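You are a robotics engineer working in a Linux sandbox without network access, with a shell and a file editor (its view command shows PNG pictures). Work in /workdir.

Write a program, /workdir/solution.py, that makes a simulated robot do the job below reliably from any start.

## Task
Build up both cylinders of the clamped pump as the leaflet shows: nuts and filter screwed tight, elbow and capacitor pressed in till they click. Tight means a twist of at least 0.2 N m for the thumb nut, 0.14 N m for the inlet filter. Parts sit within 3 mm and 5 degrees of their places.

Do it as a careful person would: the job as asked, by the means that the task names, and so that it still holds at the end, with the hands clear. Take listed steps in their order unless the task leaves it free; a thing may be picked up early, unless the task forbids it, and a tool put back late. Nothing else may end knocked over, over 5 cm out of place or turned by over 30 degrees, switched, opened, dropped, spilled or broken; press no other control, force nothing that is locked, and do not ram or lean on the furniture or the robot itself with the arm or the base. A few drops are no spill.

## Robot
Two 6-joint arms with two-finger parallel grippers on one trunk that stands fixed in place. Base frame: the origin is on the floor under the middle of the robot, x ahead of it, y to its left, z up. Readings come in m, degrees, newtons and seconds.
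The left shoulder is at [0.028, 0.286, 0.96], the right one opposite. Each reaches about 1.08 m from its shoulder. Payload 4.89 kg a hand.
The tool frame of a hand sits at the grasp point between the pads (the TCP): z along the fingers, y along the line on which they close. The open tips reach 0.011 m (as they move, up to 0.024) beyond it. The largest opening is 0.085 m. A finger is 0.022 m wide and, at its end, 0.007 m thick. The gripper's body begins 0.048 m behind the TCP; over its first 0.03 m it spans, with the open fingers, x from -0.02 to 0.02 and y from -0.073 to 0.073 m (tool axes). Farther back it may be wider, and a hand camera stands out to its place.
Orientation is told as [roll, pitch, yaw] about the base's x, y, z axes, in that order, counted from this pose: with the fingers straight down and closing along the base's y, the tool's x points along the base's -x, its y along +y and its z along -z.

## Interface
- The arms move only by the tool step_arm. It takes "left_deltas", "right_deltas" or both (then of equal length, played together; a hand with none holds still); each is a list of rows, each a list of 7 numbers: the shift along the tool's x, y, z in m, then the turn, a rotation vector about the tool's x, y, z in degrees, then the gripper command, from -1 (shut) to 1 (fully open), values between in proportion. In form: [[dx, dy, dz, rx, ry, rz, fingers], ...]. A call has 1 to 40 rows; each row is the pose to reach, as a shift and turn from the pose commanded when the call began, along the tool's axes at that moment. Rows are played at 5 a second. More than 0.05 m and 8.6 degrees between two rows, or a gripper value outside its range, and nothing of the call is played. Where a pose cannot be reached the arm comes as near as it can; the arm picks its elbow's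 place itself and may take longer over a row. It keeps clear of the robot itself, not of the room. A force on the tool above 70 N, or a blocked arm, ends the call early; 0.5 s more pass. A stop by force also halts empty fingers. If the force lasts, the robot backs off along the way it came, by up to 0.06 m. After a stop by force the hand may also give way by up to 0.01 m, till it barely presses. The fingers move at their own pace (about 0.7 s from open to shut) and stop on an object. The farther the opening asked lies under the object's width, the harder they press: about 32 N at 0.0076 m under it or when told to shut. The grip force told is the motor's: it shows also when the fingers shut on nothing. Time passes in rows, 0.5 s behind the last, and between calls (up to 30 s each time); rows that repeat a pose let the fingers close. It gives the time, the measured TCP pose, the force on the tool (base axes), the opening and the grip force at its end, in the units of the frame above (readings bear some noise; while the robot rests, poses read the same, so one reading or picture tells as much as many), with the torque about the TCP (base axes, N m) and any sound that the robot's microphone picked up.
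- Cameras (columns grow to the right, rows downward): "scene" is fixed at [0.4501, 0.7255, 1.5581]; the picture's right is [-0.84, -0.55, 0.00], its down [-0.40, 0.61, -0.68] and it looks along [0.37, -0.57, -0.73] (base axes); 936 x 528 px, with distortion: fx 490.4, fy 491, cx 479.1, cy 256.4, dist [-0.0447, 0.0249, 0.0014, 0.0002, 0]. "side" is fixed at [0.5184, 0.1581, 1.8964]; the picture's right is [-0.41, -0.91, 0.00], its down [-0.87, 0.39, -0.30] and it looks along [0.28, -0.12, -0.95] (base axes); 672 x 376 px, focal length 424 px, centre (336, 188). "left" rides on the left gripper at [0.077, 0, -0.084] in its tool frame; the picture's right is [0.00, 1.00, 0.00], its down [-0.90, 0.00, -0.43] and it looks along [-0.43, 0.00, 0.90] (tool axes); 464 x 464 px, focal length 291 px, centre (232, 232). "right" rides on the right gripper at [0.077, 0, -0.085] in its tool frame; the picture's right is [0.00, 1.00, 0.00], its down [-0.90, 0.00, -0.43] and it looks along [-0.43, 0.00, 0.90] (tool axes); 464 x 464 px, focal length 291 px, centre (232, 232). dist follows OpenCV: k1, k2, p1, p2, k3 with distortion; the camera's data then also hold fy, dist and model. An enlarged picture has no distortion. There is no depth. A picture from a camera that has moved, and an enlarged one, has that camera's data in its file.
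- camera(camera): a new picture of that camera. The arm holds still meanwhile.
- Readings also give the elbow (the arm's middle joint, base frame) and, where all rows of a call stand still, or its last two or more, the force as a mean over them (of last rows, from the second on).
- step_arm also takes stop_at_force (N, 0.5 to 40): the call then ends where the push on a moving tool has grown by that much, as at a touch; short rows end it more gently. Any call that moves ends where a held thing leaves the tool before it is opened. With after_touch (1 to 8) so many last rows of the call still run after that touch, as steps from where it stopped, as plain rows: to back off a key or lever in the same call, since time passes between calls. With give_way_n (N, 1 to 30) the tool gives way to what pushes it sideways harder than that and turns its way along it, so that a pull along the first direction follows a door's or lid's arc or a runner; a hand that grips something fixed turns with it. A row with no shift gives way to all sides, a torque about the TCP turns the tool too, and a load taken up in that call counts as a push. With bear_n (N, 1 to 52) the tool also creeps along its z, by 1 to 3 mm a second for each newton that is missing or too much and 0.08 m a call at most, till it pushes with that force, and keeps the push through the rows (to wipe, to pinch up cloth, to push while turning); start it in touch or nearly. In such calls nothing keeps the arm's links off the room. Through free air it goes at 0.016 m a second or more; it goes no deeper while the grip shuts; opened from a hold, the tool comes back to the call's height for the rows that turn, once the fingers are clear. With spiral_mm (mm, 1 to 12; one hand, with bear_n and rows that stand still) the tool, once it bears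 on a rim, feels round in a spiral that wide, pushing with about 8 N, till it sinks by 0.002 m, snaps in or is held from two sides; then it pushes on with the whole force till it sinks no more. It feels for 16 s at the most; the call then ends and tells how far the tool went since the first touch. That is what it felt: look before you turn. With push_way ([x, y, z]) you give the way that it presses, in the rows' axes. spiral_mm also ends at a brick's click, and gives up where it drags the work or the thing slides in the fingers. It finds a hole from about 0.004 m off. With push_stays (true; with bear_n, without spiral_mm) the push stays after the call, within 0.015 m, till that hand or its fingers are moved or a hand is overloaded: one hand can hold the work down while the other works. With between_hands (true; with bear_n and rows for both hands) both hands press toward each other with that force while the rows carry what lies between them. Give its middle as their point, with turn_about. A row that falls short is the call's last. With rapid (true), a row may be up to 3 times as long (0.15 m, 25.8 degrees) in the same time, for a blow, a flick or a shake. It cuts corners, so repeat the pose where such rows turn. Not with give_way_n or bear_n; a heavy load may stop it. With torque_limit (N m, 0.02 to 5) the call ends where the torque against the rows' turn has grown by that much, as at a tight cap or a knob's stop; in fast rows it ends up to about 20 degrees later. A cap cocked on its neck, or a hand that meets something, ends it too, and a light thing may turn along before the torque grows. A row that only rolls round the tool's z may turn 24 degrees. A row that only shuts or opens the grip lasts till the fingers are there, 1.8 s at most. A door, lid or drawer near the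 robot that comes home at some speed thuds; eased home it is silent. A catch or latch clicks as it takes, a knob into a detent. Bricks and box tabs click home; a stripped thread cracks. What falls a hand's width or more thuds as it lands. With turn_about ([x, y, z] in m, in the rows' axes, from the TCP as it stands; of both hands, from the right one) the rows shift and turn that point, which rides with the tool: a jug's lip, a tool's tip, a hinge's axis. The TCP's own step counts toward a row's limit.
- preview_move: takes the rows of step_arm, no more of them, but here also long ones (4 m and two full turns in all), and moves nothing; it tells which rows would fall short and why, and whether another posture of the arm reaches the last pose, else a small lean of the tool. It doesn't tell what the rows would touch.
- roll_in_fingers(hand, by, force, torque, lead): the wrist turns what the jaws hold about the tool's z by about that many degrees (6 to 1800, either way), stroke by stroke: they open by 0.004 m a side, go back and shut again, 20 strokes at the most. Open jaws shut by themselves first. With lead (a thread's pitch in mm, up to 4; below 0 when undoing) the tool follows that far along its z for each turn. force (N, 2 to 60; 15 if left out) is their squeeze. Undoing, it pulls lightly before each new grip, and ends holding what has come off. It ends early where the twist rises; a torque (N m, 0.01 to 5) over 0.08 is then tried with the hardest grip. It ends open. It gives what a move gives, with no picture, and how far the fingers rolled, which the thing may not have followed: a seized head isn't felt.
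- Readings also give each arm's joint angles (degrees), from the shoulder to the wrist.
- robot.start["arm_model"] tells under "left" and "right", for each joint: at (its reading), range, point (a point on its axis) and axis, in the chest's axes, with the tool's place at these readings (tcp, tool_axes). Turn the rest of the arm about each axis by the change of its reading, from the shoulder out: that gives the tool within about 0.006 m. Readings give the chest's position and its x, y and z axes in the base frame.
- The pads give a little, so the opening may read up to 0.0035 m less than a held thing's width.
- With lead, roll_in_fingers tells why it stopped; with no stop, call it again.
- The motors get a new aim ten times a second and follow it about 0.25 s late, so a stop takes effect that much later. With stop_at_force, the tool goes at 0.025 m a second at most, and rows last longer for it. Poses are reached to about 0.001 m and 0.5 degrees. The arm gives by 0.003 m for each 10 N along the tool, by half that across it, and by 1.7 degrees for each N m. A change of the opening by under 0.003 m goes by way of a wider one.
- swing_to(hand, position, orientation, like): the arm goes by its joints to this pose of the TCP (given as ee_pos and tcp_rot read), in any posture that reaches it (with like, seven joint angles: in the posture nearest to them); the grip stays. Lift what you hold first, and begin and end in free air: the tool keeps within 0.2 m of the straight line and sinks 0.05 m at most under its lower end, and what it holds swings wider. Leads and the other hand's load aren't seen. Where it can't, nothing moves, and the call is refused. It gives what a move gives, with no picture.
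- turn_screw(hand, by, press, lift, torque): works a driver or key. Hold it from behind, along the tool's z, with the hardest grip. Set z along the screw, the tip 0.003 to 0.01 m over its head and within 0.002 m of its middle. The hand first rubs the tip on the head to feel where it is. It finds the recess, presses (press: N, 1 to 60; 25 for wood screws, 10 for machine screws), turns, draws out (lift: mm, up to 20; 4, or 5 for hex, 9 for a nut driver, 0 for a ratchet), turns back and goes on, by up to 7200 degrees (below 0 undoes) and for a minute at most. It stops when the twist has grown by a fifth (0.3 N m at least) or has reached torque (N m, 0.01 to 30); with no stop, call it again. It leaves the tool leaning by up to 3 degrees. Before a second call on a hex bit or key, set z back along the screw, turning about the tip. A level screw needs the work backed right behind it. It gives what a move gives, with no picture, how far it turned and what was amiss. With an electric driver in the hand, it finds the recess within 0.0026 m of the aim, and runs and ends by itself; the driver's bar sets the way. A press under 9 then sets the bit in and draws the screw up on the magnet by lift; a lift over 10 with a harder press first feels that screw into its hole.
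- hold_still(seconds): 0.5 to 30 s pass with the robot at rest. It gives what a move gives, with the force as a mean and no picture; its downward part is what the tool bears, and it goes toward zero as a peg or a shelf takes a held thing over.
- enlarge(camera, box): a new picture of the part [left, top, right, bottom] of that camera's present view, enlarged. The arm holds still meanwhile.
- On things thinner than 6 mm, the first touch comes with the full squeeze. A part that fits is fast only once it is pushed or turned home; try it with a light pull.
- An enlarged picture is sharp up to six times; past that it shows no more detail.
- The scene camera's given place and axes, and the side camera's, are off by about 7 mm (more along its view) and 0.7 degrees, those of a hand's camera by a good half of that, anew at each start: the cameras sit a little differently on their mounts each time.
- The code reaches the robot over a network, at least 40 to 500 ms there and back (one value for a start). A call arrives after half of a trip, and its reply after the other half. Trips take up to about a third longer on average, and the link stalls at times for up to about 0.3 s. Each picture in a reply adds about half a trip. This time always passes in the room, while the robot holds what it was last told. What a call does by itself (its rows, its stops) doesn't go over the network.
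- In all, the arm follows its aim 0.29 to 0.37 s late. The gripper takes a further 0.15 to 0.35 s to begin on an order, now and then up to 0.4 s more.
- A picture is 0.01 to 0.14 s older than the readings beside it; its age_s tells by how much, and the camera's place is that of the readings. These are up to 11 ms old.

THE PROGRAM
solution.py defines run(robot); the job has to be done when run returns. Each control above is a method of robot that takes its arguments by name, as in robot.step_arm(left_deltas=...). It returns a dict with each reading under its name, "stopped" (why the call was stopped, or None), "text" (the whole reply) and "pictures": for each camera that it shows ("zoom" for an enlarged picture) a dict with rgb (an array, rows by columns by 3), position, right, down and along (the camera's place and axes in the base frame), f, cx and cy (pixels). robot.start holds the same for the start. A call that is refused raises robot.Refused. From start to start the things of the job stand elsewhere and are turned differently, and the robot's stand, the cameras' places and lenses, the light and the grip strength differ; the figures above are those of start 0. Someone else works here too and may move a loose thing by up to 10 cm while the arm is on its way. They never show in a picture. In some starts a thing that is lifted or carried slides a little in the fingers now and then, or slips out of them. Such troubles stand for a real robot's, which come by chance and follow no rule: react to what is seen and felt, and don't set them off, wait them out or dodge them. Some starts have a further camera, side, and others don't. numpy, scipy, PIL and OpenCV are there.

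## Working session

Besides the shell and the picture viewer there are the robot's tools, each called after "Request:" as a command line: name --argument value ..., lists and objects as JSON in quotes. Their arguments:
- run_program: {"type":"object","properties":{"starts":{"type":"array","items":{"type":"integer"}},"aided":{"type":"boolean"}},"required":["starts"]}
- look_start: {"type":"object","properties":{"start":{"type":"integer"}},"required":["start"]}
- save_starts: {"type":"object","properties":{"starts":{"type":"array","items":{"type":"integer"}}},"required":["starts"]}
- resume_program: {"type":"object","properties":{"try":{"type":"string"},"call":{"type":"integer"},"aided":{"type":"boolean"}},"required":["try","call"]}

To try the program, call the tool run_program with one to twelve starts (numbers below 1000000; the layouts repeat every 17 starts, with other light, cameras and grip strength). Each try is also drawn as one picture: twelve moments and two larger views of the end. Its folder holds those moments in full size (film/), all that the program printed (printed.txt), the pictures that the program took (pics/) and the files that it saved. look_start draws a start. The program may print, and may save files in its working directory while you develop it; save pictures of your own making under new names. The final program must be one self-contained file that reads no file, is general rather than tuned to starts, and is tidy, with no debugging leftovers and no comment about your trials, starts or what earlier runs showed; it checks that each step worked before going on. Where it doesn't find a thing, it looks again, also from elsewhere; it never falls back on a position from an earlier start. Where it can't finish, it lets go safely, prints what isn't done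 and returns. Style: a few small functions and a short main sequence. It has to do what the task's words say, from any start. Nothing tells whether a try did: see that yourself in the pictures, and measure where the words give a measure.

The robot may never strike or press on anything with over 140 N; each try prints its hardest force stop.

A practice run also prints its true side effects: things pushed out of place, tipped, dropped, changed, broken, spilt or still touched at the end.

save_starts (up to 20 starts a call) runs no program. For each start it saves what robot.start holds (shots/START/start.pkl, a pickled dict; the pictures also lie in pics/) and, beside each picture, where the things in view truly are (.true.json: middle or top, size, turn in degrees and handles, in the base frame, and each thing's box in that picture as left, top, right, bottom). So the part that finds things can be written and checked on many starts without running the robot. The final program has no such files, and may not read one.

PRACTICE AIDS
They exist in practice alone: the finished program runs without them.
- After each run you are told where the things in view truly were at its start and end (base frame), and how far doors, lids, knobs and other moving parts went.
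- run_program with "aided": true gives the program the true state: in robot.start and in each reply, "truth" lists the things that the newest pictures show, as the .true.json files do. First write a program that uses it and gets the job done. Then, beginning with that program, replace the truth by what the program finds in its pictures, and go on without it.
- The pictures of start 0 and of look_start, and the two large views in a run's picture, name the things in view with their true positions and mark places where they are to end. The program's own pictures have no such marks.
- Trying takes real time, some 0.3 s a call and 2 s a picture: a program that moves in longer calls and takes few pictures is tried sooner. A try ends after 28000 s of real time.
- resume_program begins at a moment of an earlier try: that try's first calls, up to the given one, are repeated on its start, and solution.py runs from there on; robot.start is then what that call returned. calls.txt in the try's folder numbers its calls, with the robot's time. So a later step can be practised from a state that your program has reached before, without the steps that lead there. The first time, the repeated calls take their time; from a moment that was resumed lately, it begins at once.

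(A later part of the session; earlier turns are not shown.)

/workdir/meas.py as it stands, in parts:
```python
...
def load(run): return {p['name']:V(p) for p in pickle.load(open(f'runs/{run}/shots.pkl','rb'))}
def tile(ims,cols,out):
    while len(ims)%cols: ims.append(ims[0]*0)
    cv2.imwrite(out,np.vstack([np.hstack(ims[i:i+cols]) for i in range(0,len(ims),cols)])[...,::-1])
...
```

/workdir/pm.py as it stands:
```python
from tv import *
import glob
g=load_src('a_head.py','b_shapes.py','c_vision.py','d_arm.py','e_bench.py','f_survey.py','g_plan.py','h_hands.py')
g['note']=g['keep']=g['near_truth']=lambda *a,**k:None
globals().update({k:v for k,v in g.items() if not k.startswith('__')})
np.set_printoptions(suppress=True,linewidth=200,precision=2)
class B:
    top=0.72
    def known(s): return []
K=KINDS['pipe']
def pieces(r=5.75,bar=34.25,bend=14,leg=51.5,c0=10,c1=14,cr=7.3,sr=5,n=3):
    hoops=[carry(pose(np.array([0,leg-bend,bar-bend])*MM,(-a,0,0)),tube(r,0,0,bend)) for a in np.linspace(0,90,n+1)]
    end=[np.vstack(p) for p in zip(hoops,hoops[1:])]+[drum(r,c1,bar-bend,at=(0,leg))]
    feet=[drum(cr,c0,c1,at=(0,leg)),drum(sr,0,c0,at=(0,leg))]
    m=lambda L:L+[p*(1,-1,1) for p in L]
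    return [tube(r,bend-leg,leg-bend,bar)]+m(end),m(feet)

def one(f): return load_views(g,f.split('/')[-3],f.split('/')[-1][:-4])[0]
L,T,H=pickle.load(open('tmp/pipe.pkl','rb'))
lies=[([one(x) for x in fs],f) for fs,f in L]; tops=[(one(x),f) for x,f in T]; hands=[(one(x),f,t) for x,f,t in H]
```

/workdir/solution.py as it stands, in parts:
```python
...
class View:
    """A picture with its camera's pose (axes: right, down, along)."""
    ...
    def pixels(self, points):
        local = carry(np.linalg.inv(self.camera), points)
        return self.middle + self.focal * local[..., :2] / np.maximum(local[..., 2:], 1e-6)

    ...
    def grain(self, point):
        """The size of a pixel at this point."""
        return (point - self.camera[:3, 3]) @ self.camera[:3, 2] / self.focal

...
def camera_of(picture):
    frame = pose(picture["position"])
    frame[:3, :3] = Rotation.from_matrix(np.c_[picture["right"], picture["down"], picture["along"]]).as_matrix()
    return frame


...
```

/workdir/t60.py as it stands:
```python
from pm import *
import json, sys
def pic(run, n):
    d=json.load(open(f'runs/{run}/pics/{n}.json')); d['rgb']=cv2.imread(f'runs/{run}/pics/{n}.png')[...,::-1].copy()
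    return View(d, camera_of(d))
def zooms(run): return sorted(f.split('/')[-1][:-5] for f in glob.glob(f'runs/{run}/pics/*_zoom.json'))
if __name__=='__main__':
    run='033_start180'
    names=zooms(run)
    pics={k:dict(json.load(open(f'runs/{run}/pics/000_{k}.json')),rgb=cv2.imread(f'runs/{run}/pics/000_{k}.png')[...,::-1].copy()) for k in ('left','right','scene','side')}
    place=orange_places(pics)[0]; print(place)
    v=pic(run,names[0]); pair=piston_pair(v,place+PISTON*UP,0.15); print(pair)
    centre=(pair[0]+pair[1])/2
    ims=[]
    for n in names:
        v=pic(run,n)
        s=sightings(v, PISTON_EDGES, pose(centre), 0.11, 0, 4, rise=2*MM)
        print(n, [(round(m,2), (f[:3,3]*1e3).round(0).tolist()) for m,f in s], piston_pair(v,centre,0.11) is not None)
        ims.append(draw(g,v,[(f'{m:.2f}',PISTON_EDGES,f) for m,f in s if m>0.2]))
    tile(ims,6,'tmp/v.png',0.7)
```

```bash
cd /workdir && cat > ends.py <<'E'
from t60 import *
M=np.linalg.inv(np.array([[0,-.9025,-.4307,.077],[1,0,0,0],[0,-.4307,.9025,-.085],[0,0,0,1]]))
ims=[]
for run in sorted(glob.glob(f'runs/{sys.argv[1]}_*')):
    run=run[5:]; v=pic(run,zooms(run)[-1]); at=(v.camera@M)[:3,3]; at[2]=0.83
    film=cv2.imread(sorted(glob.glob(f'runs/{run}/film/*'))[-1])[...,::-1]
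    d=json.load(open(f'runs/{run}/pics/000_scene.json')); d['rgb']=cv2.resize(film[19:381],(936,528),interpolation=cv2.INTER_CUBIC)
    s=View(d,camera_of(d)); u=s.pixels(at); h=0.2/s.grain(at)
    crop=cv2.resize(cv2.getRectSubPix(d['rgb'],(int(2*h),int(2*h)),tuple(map(float,u))),(464,464),interpolation=cv2.INTER_CUBIC)
    crop=np.clip(crop*1.4,0,255).astype(np.uint8)
    cv2.putText(crop,run,(5,25),0,0.9,(255,255,0),2); ims+=[crop,v.rgb]
tile(ims,6,sys.argv[2],0.7)
E
OMP_NUM_THREADS=1 python ends.py 035 tmp/e35.png; OMP_NUM_THREADS=1 python ends.py 036 tmp/e36.png; cmp solution.py runs/036_start203/solution.py && echo same; grep -n "print(\|open(" solution.py; grep -n -i "trial\b\|debug\|earlier run\|start [0-9]" solution.py; tail -28 solution.py
```

```text
same
1378:def into_the_open(bench, part, seat):
1389:        rescue = cheapest(into_the_open(bench, part, seat) for part in parts)
1728:        print(f"trying again: {trouble}")
1770:        print(f"{trouble}; not put on: {', '.join(seat.name for seat in LEAFLET[done:])}")
466:    for trial in poses:
469:            points, across = outline(view, edge, trial)
    if not bench.loose(seat.name):
        bench.parts.append(Part(seat.name, track_down(bench, seat.name, bench.pump), SURE))
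    if not any(attempt(bench, choose(bench, seat)) for _ in range(15)):
        raise Trouble(f"the {seat.name} did not go on")


def prepare(bench):
    """Finds the pump and the parts, and moves aside those that the growing pump would wall in."""
    find_pump(bench)
    feel_height(bench)
    nearer = bench.nearer_arm(bench.pump)
    bench.pump = {arm: calibrate(bench, arm) for arm in sorted(bench.arms, key=lambda arm: arm is not nearer)}[nearer]
    survey(bench)
    for part, seat in walled_in(bench):
        move_aside(bench, part, seat)


def run(robot):
    bench, done = Bench(robot), 0
    try:
        prepare(bench)
        for seat in LEAFLET:
            build(bench, seat)
            done += 1
    except (Trouble, robot.Refused) as trouble:
        print(f"{trouble}; not put on: {', '.join(seat.name for seat in LEAFLET[done:])}")
    with suppress(Trouble, robot.Refused):
        bench.park()
```

View /workdir/tmp/e35.png

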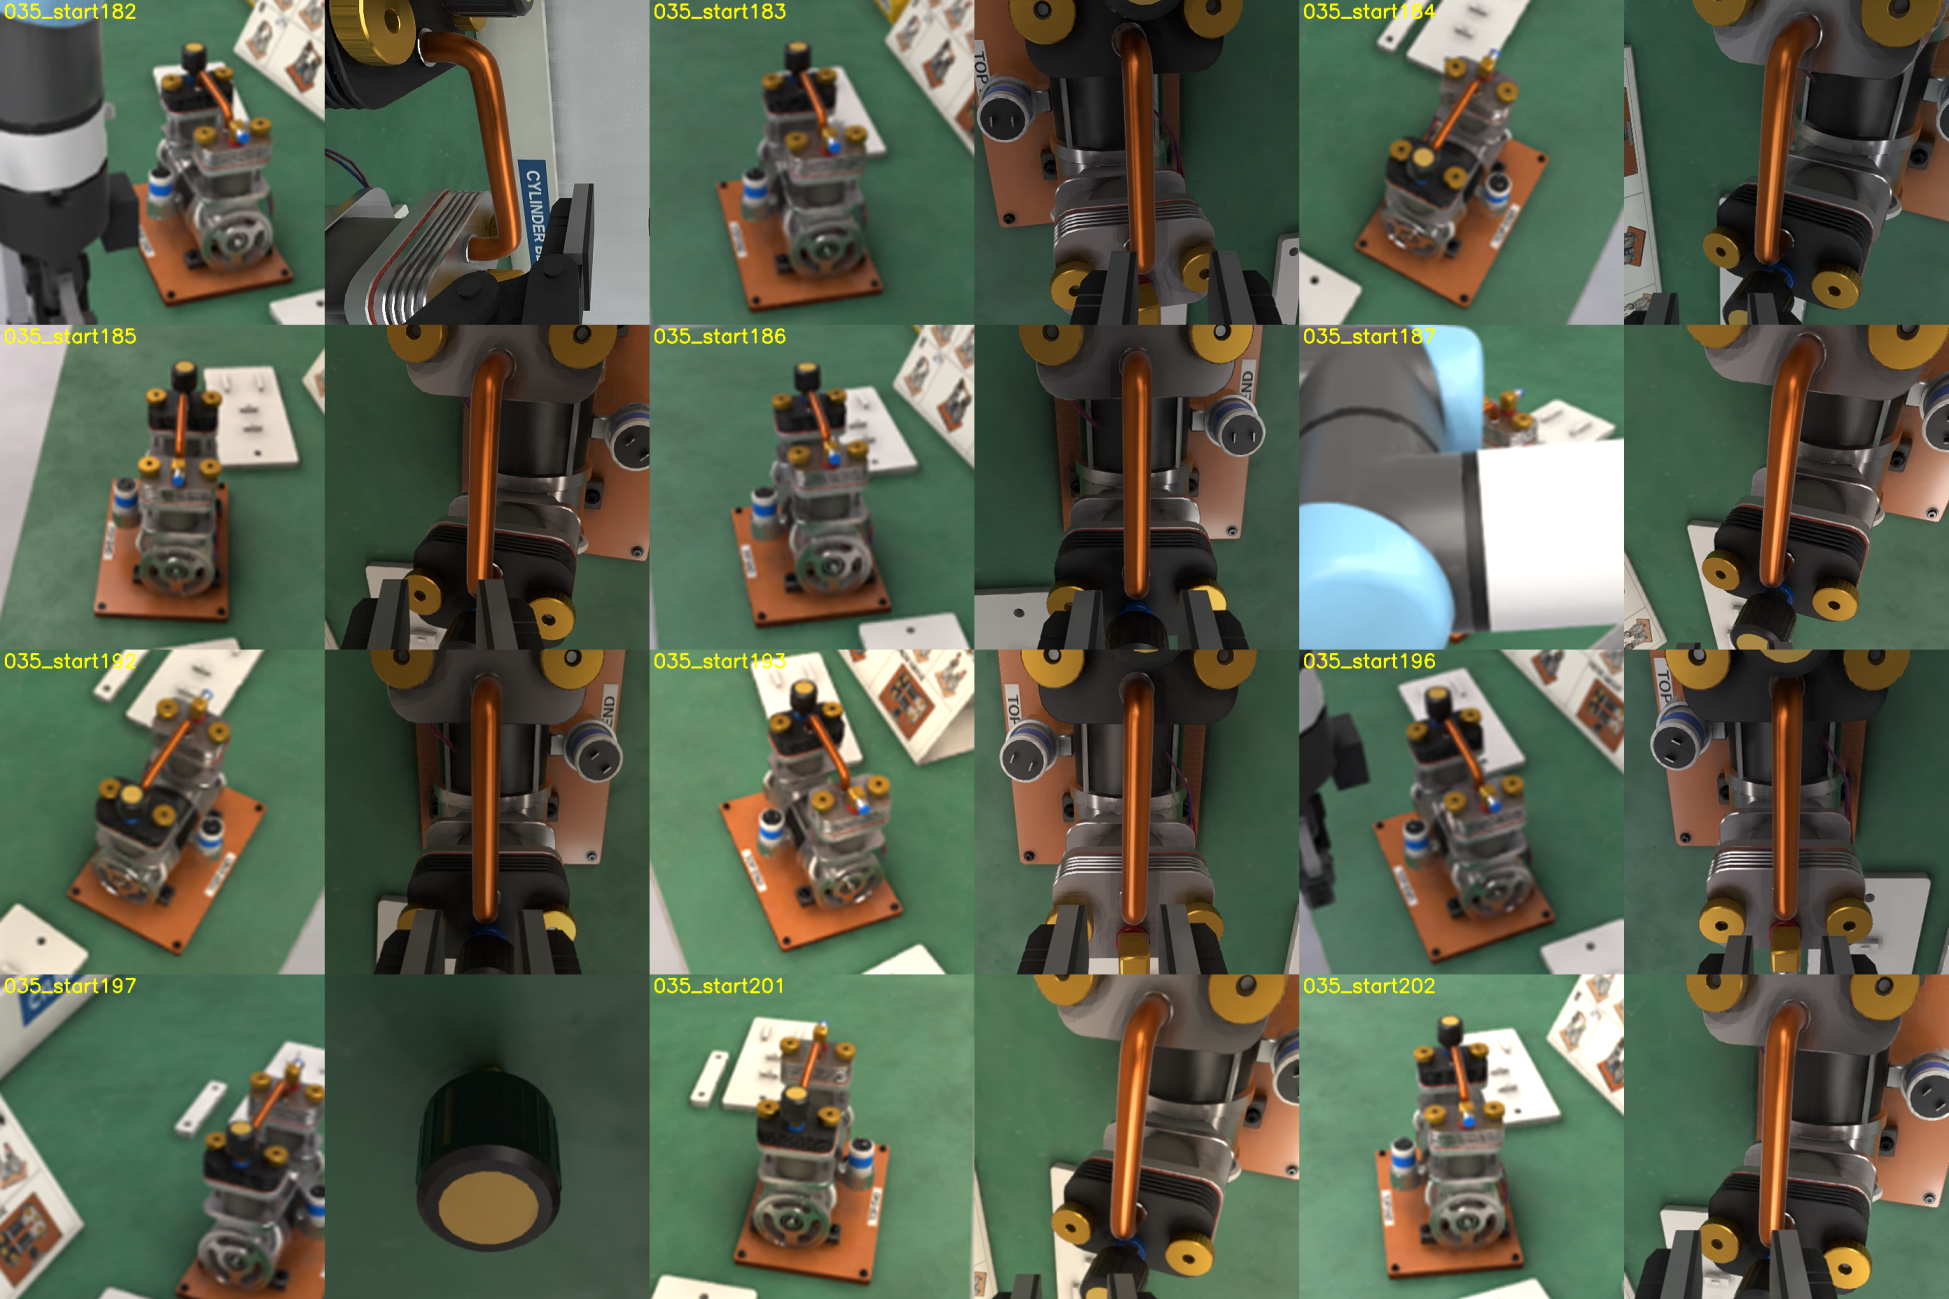

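View /workdir/tmp/e36.png

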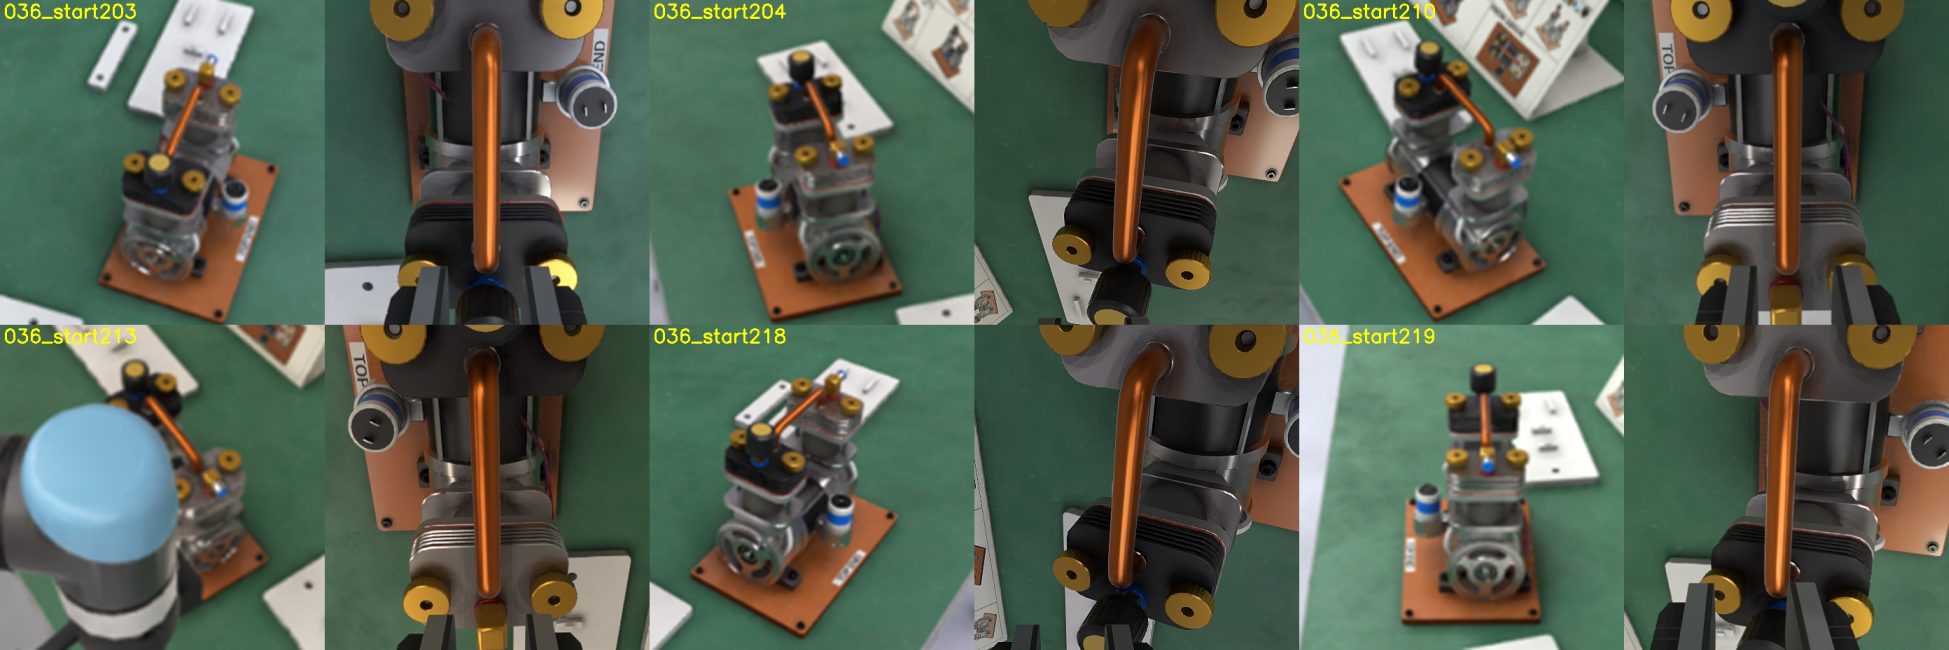

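```bash
cd /workdir && for r in $(ls -d runs/00[0-7]_*); do echo "$r calls=$(wc -l < $r/calls.txt) lines=$(wc -l < $r/solution.py) truth=$(grep -c truth $r/solution.py) $(head -1 $r/calls.txt)"; done; for b in 033 035 036; do echo $b drops $(cat runs/${b}_*/printed.txt | grep -c "left the tool") retries $(cat runs/${b}_*/printed.txt | grep -o "trying again" | wc -l) drops2 $(grep -oh "left the tool" runs/${b}_*/printed.txt | wc -l); done; cmp solution.py old/final_036.py && echo final
```

```text
runs/002_start0 calls=9 lines=32 truth=0 1 0.3 s enlarge
runs/003_start0 calls=14 lines=30 truth=0 1 3.0 s step_arm
runs/004_start0 calls=32 lines=56 truth=1 1 2.7 s step_arm
runs/005_start0 calls=75 lines=60 truth=1 1 2.5 s step_arm
runs/006_start0 calls=92 lines=70 truth=1 1 2.5 s step_arm
runs/007_start0 calls=61 lines=65 truth=1 1 2.1 s step_arm
runs/007_start20 calls=61 lines=65 truth=1 1 2.2 s step_arm
033 drops 8 retries 17 drops2 8
035 drops 14 retries 43 drops2 14
036 drops 0 retries 4 drops2 0
final
```

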